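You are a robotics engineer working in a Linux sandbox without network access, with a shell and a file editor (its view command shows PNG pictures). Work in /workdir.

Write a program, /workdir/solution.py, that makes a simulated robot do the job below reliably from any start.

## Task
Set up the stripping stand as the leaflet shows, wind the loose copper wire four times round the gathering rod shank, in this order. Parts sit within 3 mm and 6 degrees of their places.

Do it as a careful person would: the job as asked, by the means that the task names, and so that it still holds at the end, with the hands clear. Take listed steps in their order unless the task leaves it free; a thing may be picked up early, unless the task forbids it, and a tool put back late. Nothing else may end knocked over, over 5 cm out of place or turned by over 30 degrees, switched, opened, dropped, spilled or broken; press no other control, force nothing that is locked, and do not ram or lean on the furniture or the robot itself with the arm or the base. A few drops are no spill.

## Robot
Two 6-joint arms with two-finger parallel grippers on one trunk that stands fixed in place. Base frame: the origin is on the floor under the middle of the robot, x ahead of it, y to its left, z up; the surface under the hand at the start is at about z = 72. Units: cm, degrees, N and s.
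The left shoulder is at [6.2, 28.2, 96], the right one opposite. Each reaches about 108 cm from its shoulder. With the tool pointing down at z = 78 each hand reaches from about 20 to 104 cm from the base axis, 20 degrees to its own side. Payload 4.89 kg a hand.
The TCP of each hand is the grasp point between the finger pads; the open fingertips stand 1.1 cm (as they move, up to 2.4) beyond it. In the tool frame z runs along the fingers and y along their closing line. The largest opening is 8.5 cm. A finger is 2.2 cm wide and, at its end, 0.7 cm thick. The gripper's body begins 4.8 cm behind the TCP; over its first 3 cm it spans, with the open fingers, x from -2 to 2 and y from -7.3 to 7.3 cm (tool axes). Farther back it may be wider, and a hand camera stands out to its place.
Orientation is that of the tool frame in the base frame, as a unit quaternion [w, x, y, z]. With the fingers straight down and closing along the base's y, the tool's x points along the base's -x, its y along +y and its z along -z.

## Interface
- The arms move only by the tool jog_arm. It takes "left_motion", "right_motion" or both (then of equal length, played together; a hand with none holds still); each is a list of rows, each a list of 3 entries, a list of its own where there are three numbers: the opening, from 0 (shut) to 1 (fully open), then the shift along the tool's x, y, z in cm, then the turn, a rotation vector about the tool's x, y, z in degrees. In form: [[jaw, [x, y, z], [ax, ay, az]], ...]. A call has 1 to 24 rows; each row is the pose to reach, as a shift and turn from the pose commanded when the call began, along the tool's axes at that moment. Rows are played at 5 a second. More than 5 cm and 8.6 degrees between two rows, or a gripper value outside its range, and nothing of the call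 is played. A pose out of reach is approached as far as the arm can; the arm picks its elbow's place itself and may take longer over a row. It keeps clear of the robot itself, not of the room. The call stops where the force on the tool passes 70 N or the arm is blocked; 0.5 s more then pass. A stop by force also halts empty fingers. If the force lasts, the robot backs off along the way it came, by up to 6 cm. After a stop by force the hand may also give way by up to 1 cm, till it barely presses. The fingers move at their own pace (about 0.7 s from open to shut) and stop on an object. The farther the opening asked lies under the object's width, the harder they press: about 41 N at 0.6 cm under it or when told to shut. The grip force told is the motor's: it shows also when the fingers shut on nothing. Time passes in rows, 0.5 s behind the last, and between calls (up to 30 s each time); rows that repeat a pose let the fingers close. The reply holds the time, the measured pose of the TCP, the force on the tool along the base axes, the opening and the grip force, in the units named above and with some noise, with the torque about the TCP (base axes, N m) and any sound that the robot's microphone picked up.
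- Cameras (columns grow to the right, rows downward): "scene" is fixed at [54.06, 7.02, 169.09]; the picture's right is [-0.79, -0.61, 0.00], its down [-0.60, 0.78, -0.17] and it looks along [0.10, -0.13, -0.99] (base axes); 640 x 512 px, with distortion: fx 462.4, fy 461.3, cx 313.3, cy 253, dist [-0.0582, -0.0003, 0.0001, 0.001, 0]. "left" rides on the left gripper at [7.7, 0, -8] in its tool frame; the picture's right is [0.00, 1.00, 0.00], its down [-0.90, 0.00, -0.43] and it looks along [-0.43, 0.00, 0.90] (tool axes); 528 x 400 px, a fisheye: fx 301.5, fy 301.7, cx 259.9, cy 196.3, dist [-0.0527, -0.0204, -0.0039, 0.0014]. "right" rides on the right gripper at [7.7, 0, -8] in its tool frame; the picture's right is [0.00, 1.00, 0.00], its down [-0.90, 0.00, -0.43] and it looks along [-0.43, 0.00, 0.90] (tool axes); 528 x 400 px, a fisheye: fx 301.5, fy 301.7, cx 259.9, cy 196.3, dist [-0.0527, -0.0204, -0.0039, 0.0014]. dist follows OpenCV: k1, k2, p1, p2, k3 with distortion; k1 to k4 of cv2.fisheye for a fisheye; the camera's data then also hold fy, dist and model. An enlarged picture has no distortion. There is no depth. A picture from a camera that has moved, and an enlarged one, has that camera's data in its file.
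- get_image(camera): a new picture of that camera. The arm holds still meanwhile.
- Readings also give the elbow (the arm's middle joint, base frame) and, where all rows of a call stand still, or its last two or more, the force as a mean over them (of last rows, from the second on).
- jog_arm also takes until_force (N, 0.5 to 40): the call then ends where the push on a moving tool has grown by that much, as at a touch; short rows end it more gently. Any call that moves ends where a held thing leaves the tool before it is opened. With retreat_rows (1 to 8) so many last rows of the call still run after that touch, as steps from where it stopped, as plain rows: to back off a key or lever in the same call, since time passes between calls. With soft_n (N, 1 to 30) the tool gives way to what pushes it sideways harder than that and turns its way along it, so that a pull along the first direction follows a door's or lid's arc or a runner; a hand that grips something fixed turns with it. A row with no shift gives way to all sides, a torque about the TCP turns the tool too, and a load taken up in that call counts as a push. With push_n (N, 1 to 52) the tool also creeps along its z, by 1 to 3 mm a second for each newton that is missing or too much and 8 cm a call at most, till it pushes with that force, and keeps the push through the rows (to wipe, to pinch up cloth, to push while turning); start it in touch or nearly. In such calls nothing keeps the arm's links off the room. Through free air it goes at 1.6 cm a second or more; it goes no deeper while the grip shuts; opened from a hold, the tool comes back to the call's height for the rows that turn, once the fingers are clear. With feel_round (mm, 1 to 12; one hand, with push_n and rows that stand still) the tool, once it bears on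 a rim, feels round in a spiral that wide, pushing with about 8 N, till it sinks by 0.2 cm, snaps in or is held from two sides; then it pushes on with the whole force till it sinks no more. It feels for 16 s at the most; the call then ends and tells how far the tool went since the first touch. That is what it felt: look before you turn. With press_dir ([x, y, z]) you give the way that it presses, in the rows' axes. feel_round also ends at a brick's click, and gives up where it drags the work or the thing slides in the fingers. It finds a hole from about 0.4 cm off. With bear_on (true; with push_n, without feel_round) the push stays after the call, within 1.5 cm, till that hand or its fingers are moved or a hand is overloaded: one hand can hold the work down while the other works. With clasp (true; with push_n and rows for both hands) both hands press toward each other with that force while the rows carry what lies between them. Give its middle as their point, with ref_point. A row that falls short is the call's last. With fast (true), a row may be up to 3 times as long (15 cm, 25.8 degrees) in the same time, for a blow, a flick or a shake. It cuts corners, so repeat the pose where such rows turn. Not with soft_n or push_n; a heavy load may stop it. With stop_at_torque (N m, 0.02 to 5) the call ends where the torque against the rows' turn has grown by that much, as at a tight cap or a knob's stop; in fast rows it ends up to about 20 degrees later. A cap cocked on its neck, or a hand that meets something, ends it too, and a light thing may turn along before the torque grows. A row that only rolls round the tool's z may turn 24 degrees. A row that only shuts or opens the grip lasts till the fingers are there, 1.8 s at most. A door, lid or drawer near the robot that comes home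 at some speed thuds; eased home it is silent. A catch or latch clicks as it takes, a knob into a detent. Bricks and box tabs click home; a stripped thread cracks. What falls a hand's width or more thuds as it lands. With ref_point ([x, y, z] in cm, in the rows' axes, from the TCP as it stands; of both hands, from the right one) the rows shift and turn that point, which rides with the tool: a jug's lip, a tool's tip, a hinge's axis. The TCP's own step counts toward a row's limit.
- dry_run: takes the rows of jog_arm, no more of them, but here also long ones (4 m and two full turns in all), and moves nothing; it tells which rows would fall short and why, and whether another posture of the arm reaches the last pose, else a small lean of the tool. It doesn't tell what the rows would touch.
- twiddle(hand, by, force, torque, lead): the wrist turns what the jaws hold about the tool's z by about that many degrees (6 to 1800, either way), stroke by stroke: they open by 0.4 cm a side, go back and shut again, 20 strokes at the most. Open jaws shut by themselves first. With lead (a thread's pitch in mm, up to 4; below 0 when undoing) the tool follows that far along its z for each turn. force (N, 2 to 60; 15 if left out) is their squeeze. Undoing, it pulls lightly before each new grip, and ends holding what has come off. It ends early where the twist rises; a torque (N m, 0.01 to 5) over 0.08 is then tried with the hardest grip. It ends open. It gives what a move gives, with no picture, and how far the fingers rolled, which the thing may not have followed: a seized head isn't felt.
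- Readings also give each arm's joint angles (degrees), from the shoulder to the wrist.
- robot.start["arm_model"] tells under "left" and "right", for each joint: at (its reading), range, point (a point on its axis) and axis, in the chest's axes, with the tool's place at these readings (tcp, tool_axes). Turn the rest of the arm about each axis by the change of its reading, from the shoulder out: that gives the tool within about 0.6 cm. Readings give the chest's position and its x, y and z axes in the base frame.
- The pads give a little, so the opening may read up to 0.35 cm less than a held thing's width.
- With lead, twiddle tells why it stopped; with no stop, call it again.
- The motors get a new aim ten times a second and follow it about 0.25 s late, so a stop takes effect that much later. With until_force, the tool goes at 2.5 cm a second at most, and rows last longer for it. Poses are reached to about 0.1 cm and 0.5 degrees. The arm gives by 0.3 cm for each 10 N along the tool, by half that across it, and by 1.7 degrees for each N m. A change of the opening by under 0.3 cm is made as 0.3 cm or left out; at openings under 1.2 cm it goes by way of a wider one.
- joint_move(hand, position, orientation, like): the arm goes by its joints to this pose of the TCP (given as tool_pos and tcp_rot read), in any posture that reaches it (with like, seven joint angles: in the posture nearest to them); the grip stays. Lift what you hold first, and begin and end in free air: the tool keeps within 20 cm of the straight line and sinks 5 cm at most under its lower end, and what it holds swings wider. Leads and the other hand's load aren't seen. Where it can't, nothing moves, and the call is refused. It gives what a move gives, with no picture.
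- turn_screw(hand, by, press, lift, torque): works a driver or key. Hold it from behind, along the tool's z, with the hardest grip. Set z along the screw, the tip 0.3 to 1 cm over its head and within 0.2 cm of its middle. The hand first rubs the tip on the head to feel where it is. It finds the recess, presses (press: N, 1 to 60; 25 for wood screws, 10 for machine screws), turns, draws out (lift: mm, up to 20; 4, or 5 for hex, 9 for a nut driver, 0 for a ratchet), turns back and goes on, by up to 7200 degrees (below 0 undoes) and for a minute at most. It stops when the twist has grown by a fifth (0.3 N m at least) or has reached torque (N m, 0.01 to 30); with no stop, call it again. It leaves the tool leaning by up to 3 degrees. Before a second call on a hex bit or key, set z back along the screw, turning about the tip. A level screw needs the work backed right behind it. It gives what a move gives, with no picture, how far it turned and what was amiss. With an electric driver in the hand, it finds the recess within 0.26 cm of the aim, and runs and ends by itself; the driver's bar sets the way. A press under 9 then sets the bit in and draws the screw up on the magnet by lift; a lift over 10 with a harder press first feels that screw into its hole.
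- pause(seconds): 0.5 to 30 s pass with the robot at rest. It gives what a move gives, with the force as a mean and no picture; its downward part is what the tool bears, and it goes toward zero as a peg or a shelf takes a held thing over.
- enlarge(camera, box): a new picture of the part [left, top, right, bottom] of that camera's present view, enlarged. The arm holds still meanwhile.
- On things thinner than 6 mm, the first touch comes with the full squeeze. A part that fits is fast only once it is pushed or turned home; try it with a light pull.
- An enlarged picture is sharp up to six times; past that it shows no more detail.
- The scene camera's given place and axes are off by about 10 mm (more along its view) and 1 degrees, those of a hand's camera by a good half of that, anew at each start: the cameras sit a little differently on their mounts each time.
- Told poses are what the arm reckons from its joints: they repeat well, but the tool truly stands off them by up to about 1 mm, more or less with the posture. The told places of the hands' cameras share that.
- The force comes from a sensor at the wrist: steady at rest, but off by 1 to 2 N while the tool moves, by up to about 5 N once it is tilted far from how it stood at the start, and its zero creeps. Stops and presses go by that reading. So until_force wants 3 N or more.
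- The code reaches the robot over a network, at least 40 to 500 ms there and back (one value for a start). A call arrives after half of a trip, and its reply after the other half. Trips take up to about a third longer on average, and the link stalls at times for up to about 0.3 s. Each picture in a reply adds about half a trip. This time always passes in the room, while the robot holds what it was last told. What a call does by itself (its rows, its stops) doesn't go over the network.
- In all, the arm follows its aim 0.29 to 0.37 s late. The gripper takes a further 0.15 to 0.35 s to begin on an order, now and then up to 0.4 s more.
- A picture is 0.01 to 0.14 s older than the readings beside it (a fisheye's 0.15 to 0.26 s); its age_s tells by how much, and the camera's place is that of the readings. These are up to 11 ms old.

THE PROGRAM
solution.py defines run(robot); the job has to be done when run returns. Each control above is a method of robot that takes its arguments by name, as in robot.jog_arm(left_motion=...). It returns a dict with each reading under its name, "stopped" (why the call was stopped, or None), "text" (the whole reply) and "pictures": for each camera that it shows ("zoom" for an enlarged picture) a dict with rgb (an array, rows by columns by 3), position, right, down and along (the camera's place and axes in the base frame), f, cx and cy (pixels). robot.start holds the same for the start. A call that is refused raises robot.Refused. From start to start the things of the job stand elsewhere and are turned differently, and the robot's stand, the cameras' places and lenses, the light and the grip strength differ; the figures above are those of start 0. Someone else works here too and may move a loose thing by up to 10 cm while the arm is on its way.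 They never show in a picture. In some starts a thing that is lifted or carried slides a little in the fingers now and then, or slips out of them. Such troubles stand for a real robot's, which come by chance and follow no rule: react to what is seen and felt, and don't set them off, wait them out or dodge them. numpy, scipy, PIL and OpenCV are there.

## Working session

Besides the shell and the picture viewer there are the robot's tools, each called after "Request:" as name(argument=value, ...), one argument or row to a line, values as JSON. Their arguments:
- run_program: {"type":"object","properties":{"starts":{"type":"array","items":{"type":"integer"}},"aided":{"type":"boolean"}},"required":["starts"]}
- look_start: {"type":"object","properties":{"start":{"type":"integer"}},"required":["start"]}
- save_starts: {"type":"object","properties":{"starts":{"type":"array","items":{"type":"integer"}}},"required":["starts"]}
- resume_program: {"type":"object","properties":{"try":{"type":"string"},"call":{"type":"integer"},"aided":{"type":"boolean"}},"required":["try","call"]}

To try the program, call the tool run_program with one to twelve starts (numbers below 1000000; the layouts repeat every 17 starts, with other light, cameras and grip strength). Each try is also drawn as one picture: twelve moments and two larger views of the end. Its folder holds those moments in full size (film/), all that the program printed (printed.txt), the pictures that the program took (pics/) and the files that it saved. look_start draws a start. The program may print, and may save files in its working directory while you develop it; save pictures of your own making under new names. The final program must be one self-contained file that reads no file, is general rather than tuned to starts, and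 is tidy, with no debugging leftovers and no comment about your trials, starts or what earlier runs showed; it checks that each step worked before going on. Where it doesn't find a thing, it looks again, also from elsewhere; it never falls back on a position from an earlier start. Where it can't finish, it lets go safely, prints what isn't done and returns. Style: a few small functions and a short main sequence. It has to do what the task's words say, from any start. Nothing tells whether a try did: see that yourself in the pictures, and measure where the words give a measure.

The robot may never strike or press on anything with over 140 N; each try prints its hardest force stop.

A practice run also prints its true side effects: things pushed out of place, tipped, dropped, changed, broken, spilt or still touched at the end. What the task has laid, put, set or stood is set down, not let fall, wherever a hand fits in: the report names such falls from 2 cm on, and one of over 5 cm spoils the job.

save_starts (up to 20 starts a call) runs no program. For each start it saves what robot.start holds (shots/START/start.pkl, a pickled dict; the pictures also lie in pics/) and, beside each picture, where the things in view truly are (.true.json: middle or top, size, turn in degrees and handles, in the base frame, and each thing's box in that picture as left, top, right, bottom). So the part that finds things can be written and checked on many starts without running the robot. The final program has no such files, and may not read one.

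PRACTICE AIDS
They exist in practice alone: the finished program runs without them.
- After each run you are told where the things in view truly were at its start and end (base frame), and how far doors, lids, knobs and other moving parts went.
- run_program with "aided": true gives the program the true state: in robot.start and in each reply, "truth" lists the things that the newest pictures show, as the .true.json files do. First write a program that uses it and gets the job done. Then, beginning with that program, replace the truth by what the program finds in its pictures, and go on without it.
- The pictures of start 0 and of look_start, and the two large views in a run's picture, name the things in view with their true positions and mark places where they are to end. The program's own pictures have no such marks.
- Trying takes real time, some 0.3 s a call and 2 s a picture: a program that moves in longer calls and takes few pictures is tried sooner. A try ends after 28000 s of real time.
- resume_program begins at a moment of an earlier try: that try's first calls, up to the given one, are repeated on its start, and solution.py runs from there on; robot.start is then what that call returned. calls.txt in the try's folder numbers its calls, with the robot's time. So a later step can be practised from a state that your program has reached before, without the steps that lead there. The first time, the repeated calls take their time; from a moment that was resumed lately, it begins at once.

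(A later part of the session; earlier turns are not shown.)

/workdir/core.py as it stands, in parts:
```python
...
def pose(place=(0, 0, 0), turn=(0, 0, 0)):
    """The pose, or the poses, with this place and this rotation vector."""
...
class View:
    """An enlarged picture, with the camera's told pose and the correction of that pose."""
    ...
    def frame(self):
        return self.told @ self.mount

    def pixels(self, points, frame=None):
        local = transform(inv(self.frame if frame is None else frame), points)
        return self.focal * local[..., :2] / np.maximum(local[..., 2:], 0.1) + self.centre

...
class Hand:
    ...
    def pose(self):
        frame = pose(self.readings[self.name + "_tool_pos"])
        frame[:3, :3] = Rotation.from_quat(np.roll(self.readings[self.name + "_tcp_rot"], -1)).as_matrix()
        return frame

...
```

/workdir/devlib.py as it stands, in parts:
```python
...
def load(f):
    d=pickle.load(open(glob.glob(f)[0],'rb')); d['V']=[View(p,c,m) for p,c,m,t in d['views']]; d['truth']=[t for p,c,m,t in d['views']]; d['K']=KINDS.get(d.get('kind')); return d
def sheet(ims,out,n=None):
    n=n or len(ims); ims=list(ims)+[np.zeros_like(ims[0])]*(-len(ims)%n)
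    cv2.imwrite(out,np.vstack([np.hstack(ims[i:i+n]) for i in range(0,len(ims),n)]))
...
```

```bash
cd /workdir && sed -n 850,1251p solution.py
```

```text
        if in_grip(hand, part):
            set_down(bench, hand, part, part.pose @ part.hold)
        raise
    finally:
        release(hand, part)


def drag(bench, part):
    """Presses shut fingers on a lying part, and draws it away from what it lies against."""
    def room(shift):
        scraping = min(clearance(body + shift / 3, boxes), clearance(body + shift, boxes), 0)
        return min(clearance(body + shift, boxes), 4) + 3 * scraping - 0.2 * shift[0]

    boxes, body = bench.boxes(but=part)[1:], filled(raised(part.pose, 0.2), part.kind.half)
    shift = max(7 * heading(np.arange(0, 360, 15)), key=room)
    hand = bench.hands[int(part.pose[1, 3] < bench.board[1, 3])]
    top = place_of(part.pose) + (abs(part.pose[2, :2]) @ part.kind.half[:2] + fingertip(0)) * Z
    frames = [hand.within_reach(tool(top + aside * shift, yaw), fingertip(0))
              for aside in (0, 0.07, 0.14) for yaw in range(-90, 91, 15)]
    frame = max(frames, key=lambda at: min(clearance(transform(at, hand_points(0)), boxes), 0.1))
    bench.park(bench.other(hand))
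    hand.travel(raised(frame, 4), bench.boxes(), jaw=0)
    hand.feel(raised(frame, -1.5), force=4)
    hand.play(hand.between(hand.pose, pose(shift) @ hand.pose, step=0.4), push_n=6)
    hand.move(hand.within_reach(raised(hand.pose, 7)), step=2)


def rearrange(bench, part):
    """Gets a part that lies awkwardly to a free spot beside the board, its top toward the robot."""
    spots = transform(bench.board, grid((-9, -6, -3), np.r_[-29:-17:2, 19:31:2], [0]))
    spot = spots[gaps(spots, bench.boxes(but=part)[1:]).argmax()] + part.kind.half[0] * Z
    axle = part.pose[:3, 2]
    level = turned(Y, np.degrees(np.arcsin(axle[2]))) @ turned(Z, -bearing(axle))
    level = level @ pose(-place_of(part.pose)) @ part.pose
    for yaw in (180, 225, 135, 270, 90):
        hand = plan(bench, part, pose(spot, yaw * Z) @ level)
        if hand:
            return bring(bench, hand, part, set_down)
    drag(bench, part)


def close_views(bench, directions, middle):
    return [register(view, bench.board) for hand in bench.hands
            for view in bench.views(hand, middle, 13, directions)]


def inspect(bench, parts, directions):
    """Measures parts at their seats, and notes whether they sit there; gives back the views."""
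    views = close_views(bench, directions, place_of(bench.board @ STAND_MIDDLE))
    for part in parts:
        found, scores = refine(part.kind, part.seat, views, (0.3, 0.3, 0.3, 3, 3, 3), span=part.kind.standing)
        offset = place_of(found - part.seat)
        part.seated = scores.mean() > 0.4 and norm(offset[:2]) < 0.8 and offset[2] < 0.5
        part.pose = raised(found, -offset[2]) if part.seated else part.pose
    return views


def seat(bench, part):
    """Takes a part from wherever it is and sets it into its seat, unless it has fallen into it."""
    locate(bench, part)
    if norm(part.pose[:3, 2:] - part.seat[:3, 2:], axis=0) @ (4, 1) > 0.9:
        hand = plan(bench, part, part.seat)
        if hand is None:
            rearrange(bench, part)
            raise Trouble(f"the {part.kind.name} lay awkwardly and had to be moved first")
        bring(bench, hand, part, insert)
    part.pose = part.seat
    inspect(bench, [part], [(135, 50)])
    if not part.seated:
        raise Trouble(f"the {part.kind.name} does not sit in its seat")


def correct(bench, racked, done):
    """Sets the armature on racked forks, or else the rod, back true; tells which it was.

    A wound wire pulls the rod over, so the armature is turned to ease it. If the rod falls again,
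    the armature is turned farther, stroke by stroke, and the rod is turned as well.
    """
    *_, rod, armature = bench.parts
    ahead, aside, _ = np.clip(5 * place_of(inv(rod.seat) @ rod.pose), -1, 1) * (bench.sweep != 0)
    options = [(rod, np.clip(aside - np.sign(bench.sweep) * ahead, -1, 1) * (rod in done), 1)]
    if racked:
        options.insert(0, (armature, -ahead * (armature not in done), 1))
    elif done[-1:] == [rod] and abs(ahead) == 1:
        options.insert(0, (armature, -ahead, 3))
    for part, share, strokes in options:
        if hand := plan(bench, part, part.seat @ turned(Z, share * EASING)):
            for _ in range(strokes):
                bring(bench, hand, part, reseat)
                part.pose = part.seat
            return part
    raise Trouble("there is no room to take the rod")


def true_up(bench):
    """Looks at the stand from all round and, unless the wire is half wound, corrects what has
    crept. Gives back the last views."""
    (*forks, rod, armature), done = bench.parts, []
    for allowed in CREEP[-1:] if 0 < abs(bench.sweep) < 360 * TURNS else CREEP:
        views = inspect(bench, bench.parts, ALL_ROUND)
        if not all(part.seated for part in bench.parts):
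            raise Trouble("a part has left its seat")
        racked = max(armature.offset, *[fork.offset - 0.06 for fork in forks]) > allowed
        leaning = rod.offset > allowed
        if not racked and not leaning:
            return views
        done.append(correct(bench, racked and not (leaning and done[-1:] == [armature]), done))


# ---------------------------------------------------------------- seeing the wire

STRIDE = 0.25  # between the points of a traced wire


def copper_lines(view):
    """For each pixel: how much it looks like a lone, thin copper line, up to 1, and the cosine
    and sine of twice that line's angle."""
    red, offsets = view.colour[..., 0] - view.colour[..., 2], grid(*[range(-8, 9)] * 2, [0])
    angles, lines = np.arange(0, 180, 15), []
    for angle in angles:
        across, along = (offsets @ heading(turn - angle) for turn in (0, 90))
        kernels = [np.exp(-along ** 2 / 18 - (across - at) ** 2 / 0.6) for at in (0, -2.8, 2.8)]
        middle, *sides = [cv2.filter2D(red, -1, k.reshape(17, 17) / k.sum()) for k in kernels]
        lines.append(np.maximum(middle - np.max(sides, 0), 0))
    strength = np.tanh(np.max(lines, 0) / 0.07)
    strength = np.maximum(strength - cv2.GaussianBlur(strength, (0, 0), 7), 0)
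    return np.dstack([strength, np.stack(lines, -1) ** 3 @ heading(2 * angles)[:, :2]]).astype(np.float32)


def shows_wire(view, lines, points, ways):
    """How well the view shows a wire that runs through each point in each of the ways."""
    strength, cosine, sine = np.nan_to_num(view.sample(points, lines)).T
    seen = heading(np.degrees(np.arctan2(sine, cosine)) / 2) @ view.frame[:3, :3].T
    normals = unit(np.cross(points - place_of(view.frame), seen))
    return np.sqrt(strength)[:, None] * np.exp(-(normals @ ways.T / 0.35) ** 2)


def wire_points(views, solids):
    """Points outside of the solids that may be wire, its way at each, and how well it shows."""
    sights, cloud = [(view, copper_lines(view)) for view in views], []
    for view, lines in sights:
        pixels = RANDOM.permutation(np.argwhere(lines[..., 0] > 0.3)[:, ::-1])[:1500]
        rays = np.c_[(pixels - view.centre) / view.focal, np.ones(len(pixels))] @ view.frame[:3, :3].T
        drops = np.arange(TABLE + 0.3, TABLE + 19, 0.07) - view.frame[2, 3]
        points = place_of(view.frame) + (rays / rays[:, 2:])[:, None] * drops[:, None]
        support = sum(np.nan_to_num(other.sample(points, seen)[..., 0]) ** 0.5 for other, seen in sights)
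        cloud.extend(points[range(len(points)), support.argmax(1)])
    cloud, ways = np.reshape(cloud, (-1, 3)), unit(RANDOM.normal(size=(400, 3)))
    cloud = cloud[gaps(cloud, solids) > 0]
    support = np.sort([shows_wire(*sight, cloud, ways) for sight in sights], 0)[-6:].mean(0)
    kept = best_in_cells(cloud, support.max(1), 0.15)[:1200]
    return cloud[kept], ways[support[kept].argmax(1)], support[kept].max(1)


def free_end(cloud, ways, support, anchor):
    """The longest clear run of wire that leads out of the anchor box, as points up to its tip."""
    steps = cloud[:, None] - cloud
    lengths, aside = norm(steps, axis=-1), norm(np.cross(steps, ways), axis=-1)
    doubt = (np.maximum(0.82 - support, 0) / 0.25) ** 2 + (aside / (0.15 + 0.5 * lengths)) ** 2 / 2
    costs = lengths * (0.02 + doubt + doubt.T + lengths ** 2) * (lengths < 2)
    roots = np.flatnonzero(gaps(cloud, [anchor]) < 0)
    spent, before, _ = dijkstra(costs, False, roots, True, min_only=True)
    runs = {}
    for i in np.argsort(spent)[:np.isfinite(spent).sum()]:
        runs[i] = runs.get(before[i], []) + [i]
    return cloud[max(runs.values(), key=lambda run: lengths[run[1:], run[:-1]].sum() - spent[run[-1]], default=[])]


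def follow_wire(bench, views, anchor, solids):
    """The free end as evenly spaced points; where it runs to the edge of the views, more are taken."""
    middles, clouds = [place_of(bench.board @ STAND_MIDDLE)], [wire_points(views, solids)]
    while len(run := free_end(*map(np.concatenate, zip(*clouds)), anchor)):
        if norm(run[-1] - middles, axis=1).min() < 11 or len(middles) > 2:
            along = np.r_[0, np.cumsum(norm(np.diff(run, axis=0), axis=1))]
            return np.column_stack([np.interp(np.arange(0, along[-1], STRIDE), along, axis) for axis in run.T])
        middles.append(run[-1])
        clouds.append(wire_points(close_views(bench, ALL_ROUND, run[-1]), solids))
    return run


def trace_wire(bench, views):
    """The wire's free end, from the coil or else from the armature, and its sweeps round the rod.

    The turns that the coil hides are counted by how far the wire has been led.
    """
    def sweeps_of(points):
        return np.unwrap(bearing(transform(inv(rod.seat), points)), period=360)

    *_, rod, armature = bench.parts
    solids = bench.solids()
    if abs(bench.sweep) > 360:
        feed = rod.seat @ pose((5, 0, -1.5)), (4.5, 4, 4.5)
        run = follow_wire(bench, views, (rod.pose, (1.1, 1.1, 8)), solids + [feed])
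        if STRIDE * len(run) > 13 + TURN_LENGTH * (LAST_SWEEP - abs(bench.sweep)) / 360:
            raise Trouble("the wire has come off the rod")
        if len(run) > 3:
            return run, sweeps_of(run) + 360 * round((bench.sweep - np.median(sweeps_of(run))) / 360)
    run = follow_wire(bench, views, (armature.pose, (3.1, 3.1, 5)), solids)
    if STRIDE * len(run) < 9:
        raise Trouble("the wire's free end was not found")
    return run, sweeps_of(run)


def holds_wire(bench, hand):
    """Whether the hand's camera sees a copper line run sideways from the fingertips."""
    tip = hand.tip
    view = hand.look(tip + 2.5 * unit((place_of(bench.parts[2].seat) - tip) * (1, 1, 0)), 5)
    strength, level, _ = copper_lines(view).transpose(2, 0, 1)
    marks = (strength > 0.25) & (level > 0) & (view.rgb[..., 0] > 1.4 * view.rgb[..., 2] + 8)
    _, labels, sizes, _ = cv2.connectedComponentsWithStats(cv2.dilate(np.uint8(marks), np.ones((7, 7))))
    scale = view.focal / norm(tip - place_of(view.frame))
    near = norm(np.argwhere(marks)[:, ::-1] - view.pixels(tip[None]), axis=1) < 2.2 * scale
    return sizes[labels[marks][near], cv2.CC_STAT_WIDTH].max(initial=0) > 2.3 * scale


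# ---------------------------------------------------------------- winding the wire

FULL_SWEEP = 360 * TURNS + 70  # a wire that merely passes the rod sweeps round it, too
LAST_SWEEP = FULL_SWEEP + 125  # the wire springs back
TURN_LENGTH = 3.3
STRETCH = 0.8  # of a wire that is pulled till no more comes
COIL_HEIGHT = 4.8  # of the fingertips over the rod's middle
SLANT = 18  # of the fingers toward the rod
PINCH = 2.0  # the opening that goes over the wire


def pinches(run, i):
    """Tool poses whose fingertips shut on the wire at its point i, and how unwelcome each is.

    The fingers should slant along the wire, so that it leaves them at their end.
    """
    way = unit(run[min(i + 3, len(run) - 1)] - run[max(i - 3, 0)])
    *lean, flip, aside, depth = grid(*[range(-40, 41, 8)] * 2, [0], (0, 180), (0, -0.6, 0.6), (0.35, 0.05)).T
    lean = np.transpose(lean)
    way = way @ pose(turn=lean)[:, :3, :3]
    frames = tool(run[i] - np.outer(depth, Z), bearing(way) + flip, lean)
    lack = 35 - np.degrees(np.arcsin(way[:, 2]))
    return (frames @ pose(np.outer(aside, X) - fingertip(0) * Z),
            np.maximum(lack / 4, -lack / 20) + 8 * abs(aside) - 20 * depth + 0.02 * flip - 2 * i)


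def plan_pinch(bench, run):
    """Chooses the hand, the pose and the point of the wire, as near to its tip as there is room."""
    options, solids = [], bench.solids()
    for hand in bench.hands:
        strain = 2 * hand.effort(np.array(round_rod(bench, hand, [0, 120, 240], 16)), -1).max()
        for i in range(max(len(run) - 4, 2), 1, -2):
            frames, drawback = pinches(run, i)
            efforts = hand.effort(frames, 0) + strain + drawback
            options += [(efforts[k], hand, frames[k], i) for k in np.flatnonzero(np.isfinite(efforts))]
    for _, hand, frame, i in sorted(options, key=lambda option: option[0]):
        bodies = (transform(raised(frame, heights), hand_points(opening))
                  for heights, opening in ((0, PINCH), (0, 0), (np.arange(0.5, 7, 0.5), PINCH)))
        if all(clearance(body, solids[2:]) > 0.1 and clearance(body, solids[:2]) > -0.1 for body in bodies):
            return hand, frame, i
    raise Trouble("there is no room to pinch the wire")


def pinch(bench, run):
    """Pinches the wire; tells with which hand and where."""
    hand, frame, i = plan_pinch(bench, run)
    bench.park(bench.other(hand))
    hand.travel(hand.within_reach(raised(frame, 7)), bench.boxes(), jaw=PINCH)
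    if hand.feel(frame, force=6, step=0.5) > 0.6:
        raise Trouble("something is in the way of the wire")
    hand.grip(0)
    return hand, i


def round_rod(bench, hand, sweeps, radii):
    """Tool poses that have the fingertips at these sweeps and distances from the rod.

    The fingers slant toward the rod, so that the wire slips under their end and cannot ring them.
    Past the fourth turn the hand is upright and turns along: with their edges toward the rod,
    the fingers can come nearer to it.
    """
    rod, sweeps = bench.parts[2].seat, np.array(sweeps)
    yaws = np.clip(sweeps - np.clip(sweeps, -360 * TURNS, 360 * TURNS), -150 - 25 * hand.side, 150 - 25 * hand.side)
    outward = heading(sweeps + bearing(rod[:3, 0]))
    leans = np.clip((360 * TURNS - abs(sweeps)) / 5, 0, SLANT)[:, None] * np.cross(Z, outward)
    nearest = 1.65 / np.maximum(abs((outward * heading(yaws)).sum(1)), 0.69)
    points = place_of(rod) + np.clip(radii, nearest, 17.5)[:, None] * outward + COIL_HEIGHT * Z
    return [hand.within_reach(frame, fingertip(0)) for frame in tool(points, yaws, leans) @ pose(-fingertip(0) * Z)]


def distance_from_rod(bench, point):
    return norm((point - place_of(bench.parts[2].seat))[:2])


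def draw_off(bench, hand, start, loose, least, needed):
    """Leads the pinched wire to at least this sweep, and draws out what is needed, or what comes.

    loose is how far from the rod it reaches as it is. Tells the sweep and the reach after that.
    """
    sweep = np.copysign(max(abs(start), least), start)
    radii = np.linspace(distance_from_rod(bench, hand.tip), loose, 12)
    frames = round_rod(bench, hand, np.linspace(start, sweep, 12), np.maximum(radii, 4))
    hand.move(hand.within_reach(raised(hand.pose, frames[0][2, 3] - hand.pose[2, 3])), step=1.5)
    if sweep != start:
        hand.move(*frames, step=2.2)
    goal, = round_rod(bench, hand, [sweep], [max(needed, distance_from_rod(bench, hand.tip))])
    if (short := hand.feel(goal, force=4, step=0.5)) > STRETCH:
        short = hand.feel(goal, force=4, step=0.5)
    return sweep, distance_from_rod(bench, hand.tip) - min(short, STRETCH)


def lead_round(bench, hand, start, reach):
    """Leads the wire round the rod, ever nearer as it is used up; looks that it is still held."""
    sweeps = np.copysign(np.r_[abs(start), np.arange(abs(start) // 15 * 15 + 15, LAST_SWEEP, 15), LAST_SWEEP], start)
    radii = reach - TURN_LENGTH * abs(sweeps - start) / 360
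    frames, seen = round_rod(bench, hand, sweeps, radii), [True]
    halts = np.flatnonzero((sweeps % 180 == 90) & (abs(sweeps - start) > 45) & (abs(sweeps) < 360 * TURNS))
    for first, last in itertools.pairwise([0, *halts, len(sweeps) - 1]):
        bench.sweep = sweeps[last] - np.copysign(150, start)
        if hand.feel(*frames[first + 1:last + 1], force=6, step=2.2) > 0.8:
            raise Trouble("the wire has run short")
        seen.append(last not in halts or radii[last] < 4.5 or holds_wire(bench, hand))
        if not any(seen[-2:]):
            bench.sweep -= np.copysign(180, start)
            raise Trouble("the wire is not in the fingers")


def let_go_of_wire(bench, hand):
    """Opens as far as the rod allows, and slides off edgewise till the wire's end is clear of the
    fingers. Rising any sooner could draw the rod out."""
    ahead, beside, _ = transform(inv(hand.pose), place_of(raised(bench.parts[2].seat, [COIL_HEIGHT])))[0]
    hand.grip(3.5 if abs(ahead) > 1.5 else np.clip(2 * abs(beside) - 3.4, 1.3, 3.5))
    away = -np.copysign(max(18 - abs(ahead), 3.5), ahead) * unit(hand.pose[:3, 0] * (1, 1, 0))
    hand.feel(hand.within_reach(pose(away) @ hand.pose), force=8, step=0.5)
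    hand.move(hand.within_reach(raised(hand.pose, 7)), step=2)


def wind_by_tip(bench, run, sweeps):
    """Pinches the free end and leads it round the rod. A tip that cannot be reached, and would
    hook the fingers, is only laid free."""
    hand, i = pinch(bench, run)
    loose = STRIDE * i - distance_from_rod(bench, run[0])
    needed = 4 + TURN_LENGTH * (LAST_SWEEP - max(abs(sweeps[i]), 200)) / 360
    try:
        if STRIDE * (len(run) - i) > 2.6:
            draw_off(bench, hand, sweeps[i], max(loose, 7), 110, 9)
        else:
            lead_round(bench, hand, *draw_off(bench, hand, sweeps[i], loose, 200, needed))
    finally:
        let_go_of_wire(bench, hand)


def wind(bench):
    """Winds the wire till it is seen to lie round the rod, with all parts true before and after."""
    for _ in range(4):
        run, sweeps = trace_wire(bench, true_up(bench))
        bench.wound = abs(np.median(sweeps)) > FULL_SWEEP
        if bench.wound:
            return
        wind_by_tip(bench, run, sweeps)
    raise Trouble("the wire did not stay on the rod")


# ---------------------------------------------------------------- the job

def set_up_and_wind(bench):
    for part in bench.parts:
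        if not part.seated:
            seat(bench, part)
    wind(bench)


def persist(bench, step, tries):
    """Does a step, and tells whether it worked. After a trouble, it looks over the table anew,
    unless the same trouble keeps coming."""
    troubles = []
    while len(troubles) < tries and (len(troubles) < 5 or len(set(troubles[-5:])) > 1):
        try:
            if troubles and bench.parts:
                survey(bench, bench.overview())
            step(bench)
            return True
        except Trouble as trouble:
            troubles.append(str(trouble))
            print(f"Trouble: {trouble}.")
    return False


def undone(bench):
    """What is left of the job, in words."""
    faults = [] if bench.parts else ["the stand is not set up"]
    for part in bench.parts:
        if not part.seated:
            faults.append(f"the {part.kind.name} is not seated")
        elif part.offset > 0.3:
            faults.append(f"the {part.kind.name} sits {10 * part.offset:.1f} mm off its place")
    return faults if bench.wound else faults + ["the wire is not wound"]


def run(robot):
    bench = Bench(robot)
    if persist(bench, find_board, 4):
        persist(bench, set_up_and_wind, 20)
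    with contextlib.suppress(Trouble):
        bench.park()
    faults = undone(bench)
    print(f"Not done: {', '.join(faults)}." if faults else "The stand is set up and the wire is wound.")
```

Request:
run_program(
  starts=[187,188,189,190,191,192,193,194,195,196,197,198],
  aided=false,
)

```text
start 187: the program ran to its end; ended at 1190 s after 420 calls; force stops 0; side effects: none; picture: runs/076_start187/film.png
truly, at the start (base frame, cm): stand fork middle [70.8, -25.5, 77.2], turned -56.0 degrees; stand fork middle [73.6, -29.6, 77.2], turned -56.0 degrees; gathering rod middle [86.5, 11.1, 80.5], turned -105.0 degrees; scorched armature middle [70.3, 22.6, 73.8], turned -63.0 degrees; loose copper wire middle [68.3, 22.3, 73.4]; gathering rod shank top [86.5, 11.1, 80.5], turned 180.0 degrees; slotted block middle [72.2, -27.6, 73.1], turned -56.0 degrees
truly, at the end (base frame, cm): stand fork middle [77.3, 0.8, 77.0], turned 90.0 degrees; stand fork middle [77.3, -10.9, 77.0], turned -90.0 degrees; gathering rod middle [68.8, -4.0, 80.6], turned -92.0 degrees; scorched armature middle [77.3, -4.7, 79.6], turned -90.0 degrees; loose copper wire middle [74.8, -3.8, 80.5]; gathering rod shank top [68.8, -4.0, 80.6], turned -49.0 degrees; slotted block middle [72.2, -27.6, 73.1], turned -56.0 degrees
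Trouble: the right arm stopped short (stopped in row 9 (right hand): the held thing left the tool; the commanded pose is now the measured one).
Trouble: the armature has swung too far in the grip.
The stand is set up and the wire is wound.

start 188: the program ran to its end; ended at 787 s after 255 calls; force stops 0; side effects: none; picture: runs/076_start188/film.png
truly, at the start (base frame, cm): stand fork middle [68.5, -27.3, 77.2], turned -68.0 degrees; stand fork middle [70.4, -31.9, 77.2], turned -68.0 degrees; gathering rod middle [80.2, 9.4, 80.5], turned -95.0 degrees; scorched armature middle [62.6, 14.3, 73.8], turned -107.0 degrees; loose copper wire middle [60.9, 15.5, 73.4]; gathering rod shank top [80.2, 9.4, 80.5], turned -95.0 degrees; slotted block middle [69.4, -29.6, 73.1], turned -68.0 degrees; rod block middle [80.2, 9.4, 73.4], turned -95.0 degrees; leaflet middle [97.7, -19.7, 85.3], turned -90.0 degrees
truly, at the end (base frame, cm): stand fork middle [72.3, -4.2, 77.0], turned -90.0 degrees; stand fork middle [72.3, -15.8, 77.0], turned -90.0 degrees; gathering rod middle [63.9, -9.0, 80.6], turned -117.0 degrees; scorched armature middle [72.3, -9.6, 79.6], turned -90.0 degrees; loose copper wire middle [69.7, -9.1, 80.6]; gathering rod shank top [63.9, -9.0, 80.6], turned -14.0 degrees; slotted block middle [69.4, -29.6, 73.1], turned -68.0 degrees
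The stand is set up and the wire is wound.

start 189: the program ran to its end; ended at 699 s after 225 calls; force stops 0; side effects: none; picture: runs/076_start189/film.png
truly, at the start (base frame, cm): stand fork middle [84.4, -24.7, 77.2], turned -95.0 degrees; stand fork middle [84.0, -29.7, 77.2], turned -95.0 degrees; gathering rod middle [87.3, 14.4, 80.5], turned -124.0 degrees; scorched armature middle [64.5, 16.3, 73.8], turned -102.0 degrees; loose copper wire middle [62.8, 17.4, 73.4]; gathering rod shank top [87.3, 14.4, 80.5], turned -104.0 degrees; slotted block middle [84.2, -27.2, 73.1], turned -95.0 degrees; rod block middle [87.3, 14.4, 73.4], turned -124.0 degrees
truly, at the end (base frame, cm): stand fork middle [77.3, 0.8, 77.0], turned -90.0 degrees; stand fork middle [77.3, -10.8, 77.0], turned -90.0 degrees; gathering rod middle [68.8, -4.0, 80.6], turned -138.0 degrees; scorched armature middle [77.3, -4.5, 79.6], turned -90.0 degrees; loose copper wire middle [74.6, -4.1, 80.6]; gathering rod shank top [68.8, -4.0, 80.6], turned 7.0 degrees
The stand is set up and the wire is wound.

start 190: the program ran to its end; ended at 715 s after 255 calls; force stops 0; side effects: none; picture: runs/076_start190/film.png
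truly, at the start (base frame, cm): stand fork middle [80.0, -14.1, 77.2], turned -106.0 degrees; stand fork middle [78.7, -18.9, 77.2], turned -106.0 degrees; gathering rod middle [82.1, 26.4, 80.5], turned -122.0 degrees; scorched armature middle [61.7, 23.1, 73.8], turned -179.0 degrees; loose copper wire middle [62.4, 25.0, 73.4]; gathering rod shank top [82.1, 26.4, 80.5], turned -117.0 degrees; slotted block middle [79.4, -16.5, 73.1], turned -106.0 degrees; rod block middle [82.1, 26.4, 73.4], turned -122.0 degrees
truly, at the end (base frame, cm): stand fork middle [72.3, -0.8, 77.0], turned -90.0 degrees; stand fork middle [72.3, 10.8, 77.0], turned -90.0 degrees; gathering rod middle [63.8, 6.0, 80.6], turned -143.0 degrees; scorched armature middle [72.3, 5.5, 79.6], turned -90.0 degrees; loose copper wire middle [69.6, 5.8, 80.6]; gathering rod shank top [63.8, 6.0, 80.6], turned -3.0 degrees
The stand is set up and the wire is wound.

start 191: the program ran to its end; ended at 932 s after 313 calls; force stops 0; side effects: none; picture: runs/076_start191/film.png
truly, at the start (base frame, cm): stand fork middle [88.3, -21.6, 77.2], turned -121.0 degrees; stand fork middle [85.7, -25.9, 77.2], turned -121.0 degrees; gathering rod middle [93.2, 23.4, 80.5], turned -78.0 degrees; scorched armature middle [74.2, 19.4, 73.8], turned -141.0 degrees; loose copper wire middle [73.5, 21.3, 73.4]; gathering rod shank top [93.2, 23.4, 80.5], turned -69.0 degrees; slotted block middle [87.0, -23.7, 73.1], turned -121.0 degrees
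truly, at the end (base frame, cm): stand fork middle [87.3, -5.9, 77.0], turned -90.0 degrees; stand fork middle [87.3, 5.8, 77.0], turned -90.0 degrees; gathering rod middle [78.8, 1.0, 80.5], turned -69.0 degrees; scorched armature middle [87.2, 0.4, 79.6], turned -90.0 degrees; loose copper wire middle [84.6, 0.8, 80.6]; gathering rod shank top [78.8, 1.0, 80.5], turned 22.0 degrees
The stand is set up and the wire is wound.

start 192: the program ran to its end; ended at 918 s after 334 calls; force stops 0; side effects: none; picture: runs/076_start192/film.png
truly, at the start (base frame, cm): stand fork middle [85.5, -19.1, 77.2], turned -87.0 degrees; stand fork middle [85.7, -24.1, 77.2], turned -87.0 degrees; gathering rod middle [83.8, 24.7, 80.5], turned -76.0 degrees; scorched armature middle [90.9, 6.4, 73.8], turned -138.0 degrees; loose copper wire middle [90.1, 8.3, 73.4]; gathering rod shank top [83.8, 24.7, 80.5], turned 0.0 degrees; rod block middle [83.8, 24.7, 73.4], turned -76.0 degrees; slotted block middle [85.6, -21.6, 73.1], turned -87.0 degrees
truly, at the end (base frame, cm): stand fork middle [77.3, 5.8, 77.0], turned -90.0 degrees; stand fork middle [77.3, -5.9, 77.0], turned -90.0 degrees; gathering rod middle [68.9, 1.0, 80.6], turned -136.0 degrees; scorched armature middle [77.2, 0.4, 79.6], turned -90.0 degrees; loose copper wire middle [74.7, 1.1, 80.4]; gathering rod shank top [68.9, 1.0, 80.6], turned -7.0 degrees
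The stand is set up and the wire is wound.

start 193: the program ran to its end; ended at 1426 s after 545 calls; force stops 0; side effects: none; picture: runs/076_start193/film.png
truly, at the start (base frame, cm): stand fork middle [59.1, -19.2, 77.2], turned -58.0 degrees; stand fork middle [61.7, -23.4, 77.2], turned -58.0 degrees; gathering rod middle [83.2, 17.9, 80.5], turned -80.0 degrees; scorched armature middle [67.5, 17.2, 73.8], turned 21.0 degrees; loose copper wire middle [67.5, 17.5, 73.9]; gathering rod shank top [83.2, 17.9, 80.5], turned -76.0 degrees; slotted block middle [60.4, -21.3, 73.1], turned -58.0 degrees; rod block middle [83.2, 17.9, 73.4], turned -80.0 degrees
truly, at the end (base frame, cm): stand fork middle [77.3, 5.8, 77.0], turned -90.0 degrees; stand fork middle [77.3, -5.9, 77.0], turned -90.0 degrees; gathering rod middle [68.8, 1.0, 80.6], turned 179.0 degrees; scorched armature middle [77.3, 0.5, 79.6], turned -90.0 degrees; loose copper wire middle [74.6, 0.8, 80.0]; gathering rod shank top [68.8, 1.0, 80.6], turned -37.0 degrees; slotted block middle [60.4, -21.3, 73.1], turned -58.0 degrees
The stand is set up and the wire is wound.

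start 194: the program ran to its end; ended at 867 s after 254 calls; force stops 0; side effects: none; picture: runs/076_start194/film.png
truly, at the start (base frame, cm): stand fork middle [90.2, -19.3, 77.2], turned -125.0 degrees; stand fork middle [87.4, -23.4, 77.2], turned -125.0 degrees; gathering rod middle [94.4, 17.6, 80.5], turned -108.0 degrees; scorched armature middle [72.9, 25.2, 73.8], turned -119.0 degrees; loose copper wire middle [71.6, 26.7, 73.4]; gathering rod shank top [94.4, 17.6, 80.5], turned 180.0 degrees; slotted block middle [88.8, -21.4, 73.1], turned -125.0 degrees; rod block middle [94.4, 17.6, 73.4], turned -108.0 degrees
truly, at the end (base frame, cm): stand fork middle [82.3, -5.8, 77.0], turned -90.0 degrees; stand fork middle [82.3, 5.8, 77.0], turned -90.0 degrees; gathering rod middle [73.8, 1.0, 80.6], turned -122.0 degrees; scorched armature middle [82.3, 0.5, 79.6], turned -90.0 degrees; loose copper wire middle [79.5, 0.9, 80.6]; gathering rod shank top [73.8, 1.0, 80.6], turned 2.0 degrees
The stand is set up and the wire is wound.

start 195: the program ran to its end; ended at 756 s after 256 calls; force stops 0; side effects: none; picture: runs/076_start195/film.png
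truly, at the start (base frame, cm): stand fork middle [75.3, -26.9, 77.2], turned -65.0 degrees; stand fork middle [77.4, -31.4, 77.2], turned -65.0 degrees; gathering rod middle [82.4, 14.1, 80.5], turned -86.0 degrees; scorched armature middle [70.7, 11.6, 73.8], turned -75.0 degrees; loose copper wire middle [68.6, 11.7, 73.4]; gathering rod shank top [82.4, 14.1, 80.5], turned -88.0 degrees; slotted block middle [76.3, -29.1, 73.1], turned -65.0 degrees; rod block middle [82.4, 14.1, 73.4], turned -86.0 degrees
truly, at the end (base frame, cm): stand fork middle [77.3, -4.2, 77.0], turned -90.0 degrees; stand fork middle [77.3, -15.9, 77.0], turned -90.0 degrees; gathering rod middle [68.9, -9.0, 80.6], turned -97.0 degrees; scorched armature middle [77.4, -9.6, 79.6], turned -90.0 degrees; loose copper wire middle [74.7, -9.1, 80.6]; gathering rod shank top [68.9, -9.0, 80.6], turned 4.0 degrees; slotted block middle [76.3, -29.1, 73.1], turned -65.0 degrees
The stand is set up and the wire is wound.

start 196: the program ran to its end; ended at 687 s after 228 calls; force stops 0; side effects: none; picture: runs/076_start196/film.png
truly, at the start (base frame, cm): stand fork middle [79.1, -27.7, 77.2], turned -121.0 degrees; stand fork middle [76.5, -31.9, 77.2], turned -121.0 degrees; gathering rod middle [87.9, 21.2, 80.5], turned -105.0 degrees; scorched armature middle [75.3, 10.4, 73.8], turned -158.0 degrees; loose copper wire middle [75.2, 12.4, 73.4]; gathering rod shank top [87.9, 21.2, 80.5], turned -99.0 degrees; rod block middle [87.9, 21.2, 73.4], turned -105.0 degrees; slotted block middle [77.8, -29.8, 73.1], turned -121.0 degrees
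truly, at the end (base frame, cm): stand fork middle [82.3, 0.8, 77.0], turned -90.0 degrees; stand fork middle [82.3, -10.9, 77.0], turned -90.0 degrees; gathering rod middle [73.8, -4.0, 80.6], turned -119.0 degrees; scorched armature middle [82.2, -4.5, 79.6], turned -90.0 degrees; loose copper wire middle [79.6, -4.1, 80.6]; gathering rod shank top [73.8, -4.0, 80.6], turned 5.0 degrees
The stand is set up and the wire is wound.

start 197: the program ran to its end; ended at 652 s after 224 calls; force stops 0; side effects: none; picture: runs/076_start197/film.png
truly, at the start (base frame, cm): stand fork middle [75.4, -25.8, 77.2], turned -126.0 degrees; stand fork middle [72.4, -29.8, 77.2], turned -126.0 degrees; gathering rod middle [78.2, 12.6, 80.5], turned -81.0 degrees; scorched armature middle [61.4, 16.4, 73.8], turned 170.0 degrees; loose copper wire middle [62.4, 18.1, 73.4]; gathering rod shank top [78.2, 12.6, 80.5], turned 0.0 degrees; rod block middle [78.2, 12.6, 73.4], turned -81.0 degrees; slotted block middle [73.9, -27.8, 73.1], turned -126.0 degrees
truly, at the end (base frame, cm): stand fork middle [72.3, 0.8, 77.0], turned -90.0 degrees; stand fork middle [72.3, -10.8, 77.0], turned -90.0 degrees; gathering rod middle [63.9, -4.0, 80.6], turned -94.0 degrees; scorched armature middle [72.3, -4.5, 79.6], turned -90.0 degrees; loose copper wire middle [69.6, -4.1, 80.6]; gathering rod shank top [63.9, -4.0, 80.6], turned 6.0 degrees; slotted block middle [73.9, -27.8, 73.1], turned -126.0 degrees
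The stand is set up and the wire is wound.

start 198: the program ran to its end; ended at 1264 s after 456 calls; force stops 0; side effects: none; picture: runs/076_start198/film.png
truly, at the start (base frame, cm): stand fork middle [75.4, -22.7, 77.2], turned -101.0 degrees; stand fork middle [74.5, -27.6, 77.2], turned -101.0 degrees; gathering rod middle [95.1, 20.4, 80.5], turned -88.0 degrees; scorched armature middle [74.5, 11.9, 73.8], turned 48.0 degrees; loose copper wire middle [72.4, 10.3, 73.6]; gathering rod shank top [95.1, 20.4, 80.5], turned -88.0 degrees; slotted block middle [75.0, -25.2, 73.1], turned -101.0 degrees
truly, at the end (base frame, cm): stand fork middle [87.3, 0.8, 77.0], turned -90.0 degrees; stand fork middle [87.3, -11.0, 77.0], turned -90.0 degrees; gathering rod middle [78.9, -4.0, 80.6], turned -150.0 degrees; scorched armature middle [87.2, -4.6, 79.6], turned -90.0 degrees; loose copper wire middle [83.7, -3.8, 80.4]; gathering rod shank top [78.9, -4.0, 80.6], turned -27.0 degrees
The stand is set up and the wire is wound.
```

```bash
cd /workdir && cat tm.py && python3 tm.py 076 187:68.8,-4 188:63.8,-9 189:68.8,-4 190:63.8,6 191:78.8,1 192:68.8,1 && cp tmp/a.png tmp/a1.png && python3 tm.py 076 193:68.8,1 194:73.8,1 195:68.8,-9 196:73.8,-4 197:63.8,-4 198:78.8,-4 && cp tmp/a.png tmp/a2.png
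```

```text
# tm.py rundir:x,y ...: coil strips from a clean run's last pictures (views 3 and 7), rod at x,y
from devlib import *
import sys,re
ims=[]
for a in sys.argv[2:]:
    n,xy=a.split(':'); d=f'runs/{sys.argv[1]}_start{n}'; x,y=map(float,xy.split(','))
    pics=sorted(glob.glob(d+'/pics/*_zoom.png'),key=lambda f:int(re.findall(r'(\d+)_zoom',f)[0]))[-8:]
    for k in (3,7):
        v=View(dict(json.load(open(pics[k][:-3]+'json')),rgb=cv2.imread(pics[k])[...,::-1]),'left',pose())
        p,q=v.pixels(np.array([[x,y,77.5],[x,y,88.8]])); u=(q-p)/500; w=np.array([-u[1],u[0]])
        M=np.c_[w,-u,q-100*w]
        im=cv2.warpAffine(cv2.imread(pics[k]),M,(200,500),flags=cv2.INTER_CUBIC|cv2.WARP_INVERSE_MAP)
        im=np.uint8(np.clip(255*(im/255)**.7*1.1,0,255)); cv2.putText(im,n,(2,18),0,.65,(0,255,255),2); ims.append(im)
sheet(ims,'tmp/a.png',8)
```

View /workdir/tmp/a1.png

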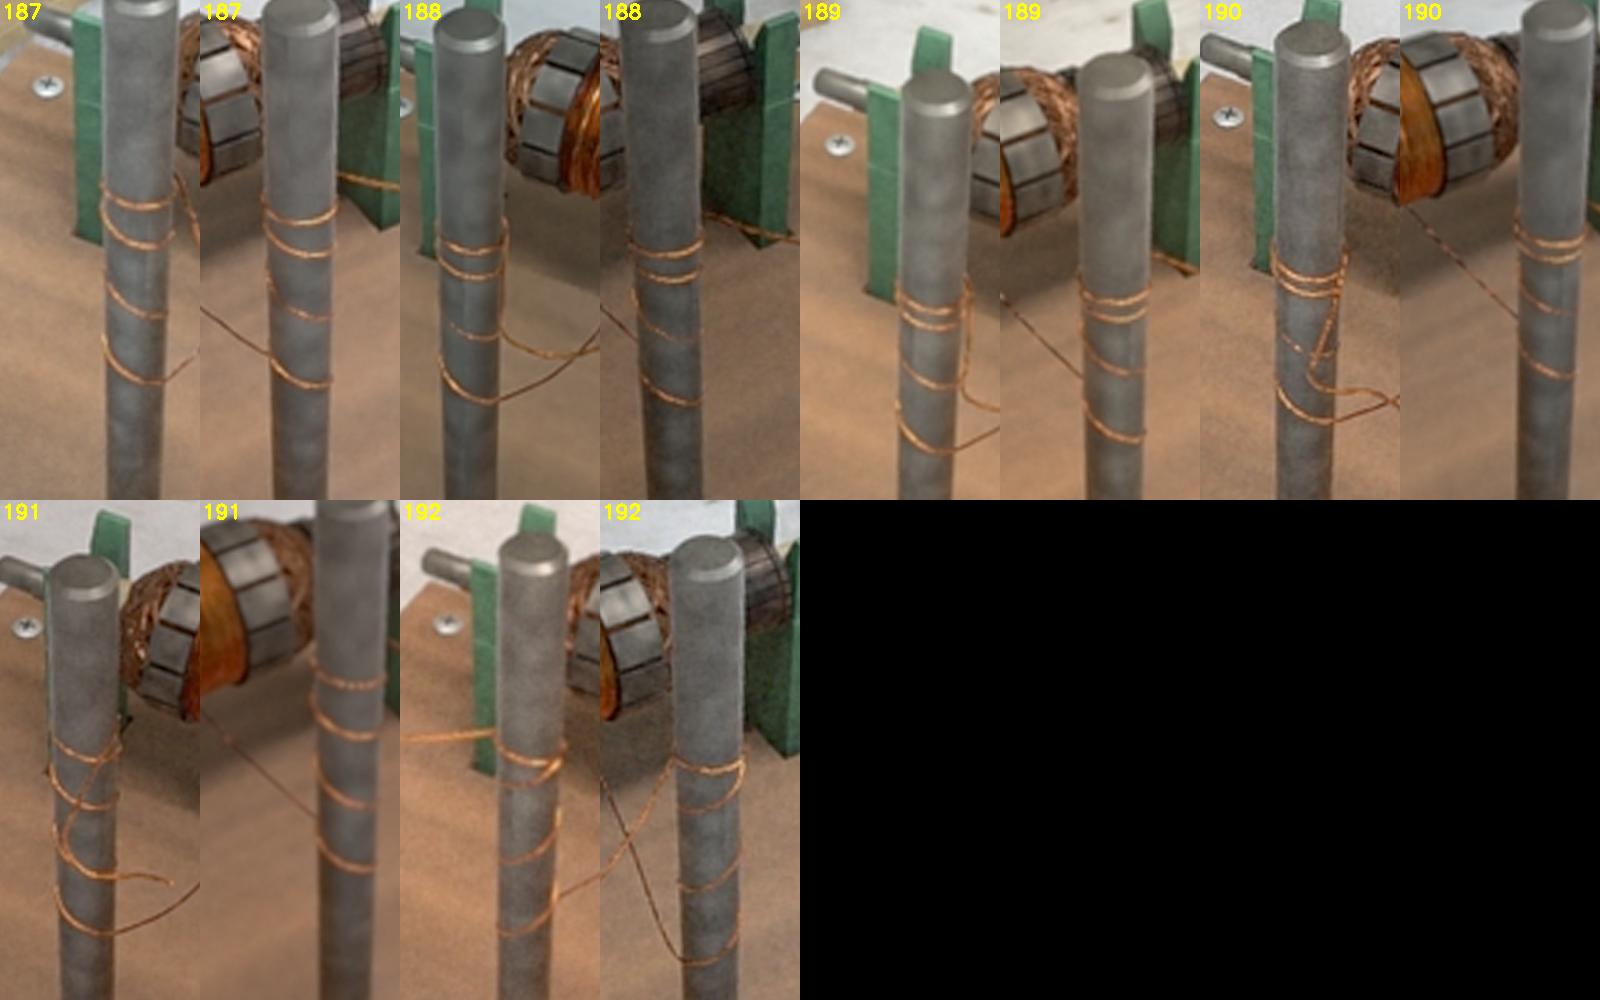

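View /workdir/tmp/a2.png

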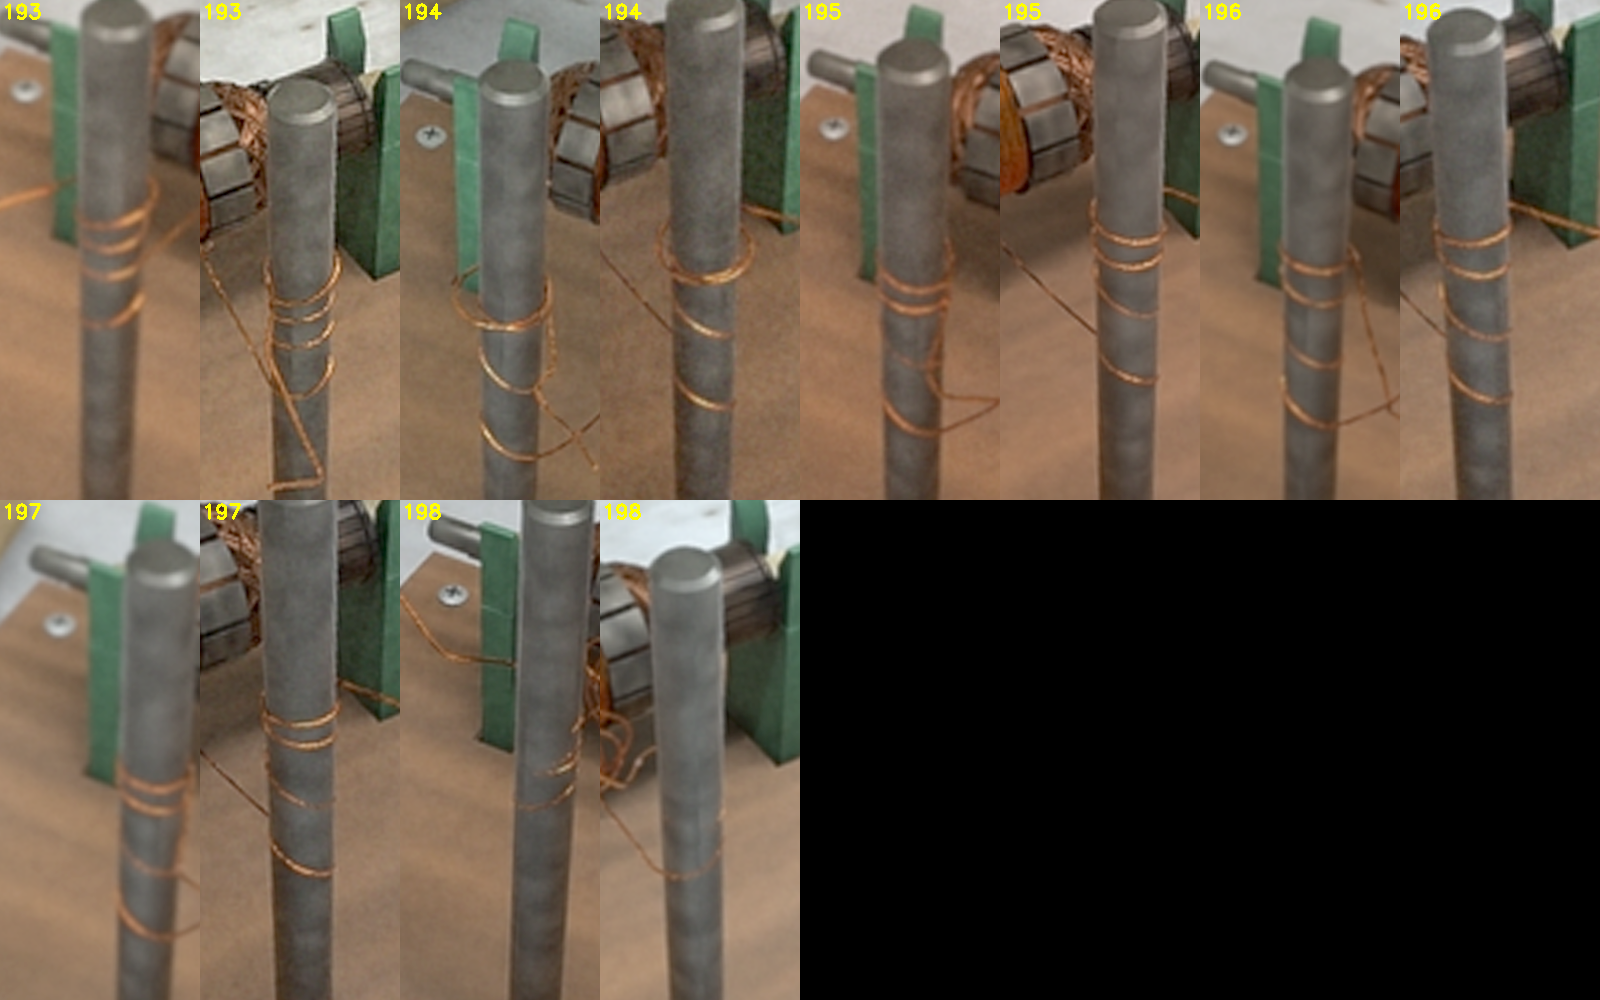

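```bash
cd /workdir && cat > tm8.py <<'EOF'
# tm8.py rundir x y [offset]: coil strips from all eight views of an inspection
from devlib import *
import sys,re
d=sys.argv[1]; x,y=map(float,sys.argv[2:4]); off=int(sys.argv[4]) if len(sys.argv)>4 else 0
pics=sorted(glob.glob(d+'/pics/*_zoom.png'),key=lambda f:int(re.findall(r'(\d+)_zoom',f)[0]))
print([int(re.findall(r'(\d+)_zoom',f)[0]) for f in pics])
pics=pics[len(pics)-8-off:len(pics)-off]
ims=[]
for f in pics:
    v=View(dict(json.load(open(f[:-3]+'json')),rgb=cv2.imread(f)[...,::-1]),'left',pose())
    c=v.pixels(np.array([[x,y,83.]]))[0]
    s=v.focal/np.linalg.norm(v.frame[:3,3]-(x,y,83))*6/480
    M=np.array([[s,0,c[0]-240*s],[0,s,c[1]-240*s]])
    im=cv2.warpAffine(cv2.imread(f),M,(480,480),flags=cv2.INTER_CUBIC|cv2.WARP_INVERSE_MAP)
    im=np.uint8(np.clip(255*(im/255)**.7*1.1,0,255)); cv2.putText(im,re.findall(r'(\d+)_zoom',f)[0],(2,18),0,.65,(0,255,255),2); ims.append(im)
sheet(ims,'tmp/a.png',4)
EOF
python3 tm8.py runs/076_start198 78.9 -4; cat runs/076_start198/printed.txt; sed -n '150,460p' runs/076_start198/calls.txt | cut -c1-70 | awk 'NR%1==0' | head -5
```

```text
[4, 6, 10, 13, 16, 18, 21, 25, 27, 30, 34, 37, 39, 49, 50, 59, 63, 66, 68, 71, 79, 80, 89, 93, 96, 99, 101, 109, 110, 119, 122, 126, 128, 133, 142, 143, 152, 156, 159, 162, 165, 168, 171, 174, 176, 179, 184, 187, 189, 193, 197, 200, 204, 207, 219, 223, 226, 230, 232, 234, 244, 247, 249, 253, 256, 258, 260, 263, 267, 277, 280, 283, 286, 289, 291, 293, 296, 299, 309, 312, 314, 318, 321, 323, 325, 328, 331, 342, 345, 347, 350, 354, 356, 358, 361, 363, 374, 377, 379, 382, 385, 387, 389, 392, 396, 405, 414, 425, 428, 430, 433, 436, 438, 440, 444, 446, 456, 459, 461, 464, 468, 470, 472, 475, 478, 488, 491, 494, 497, 500, 502, 504, 507]
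The stand is set up and the wire is wound.
150 429.1 s jog_arm
151 429.3 s enlarge
152 434.8 s jog_arm
153 436.7 s jog_arm
154 436.9 s enlarge
```

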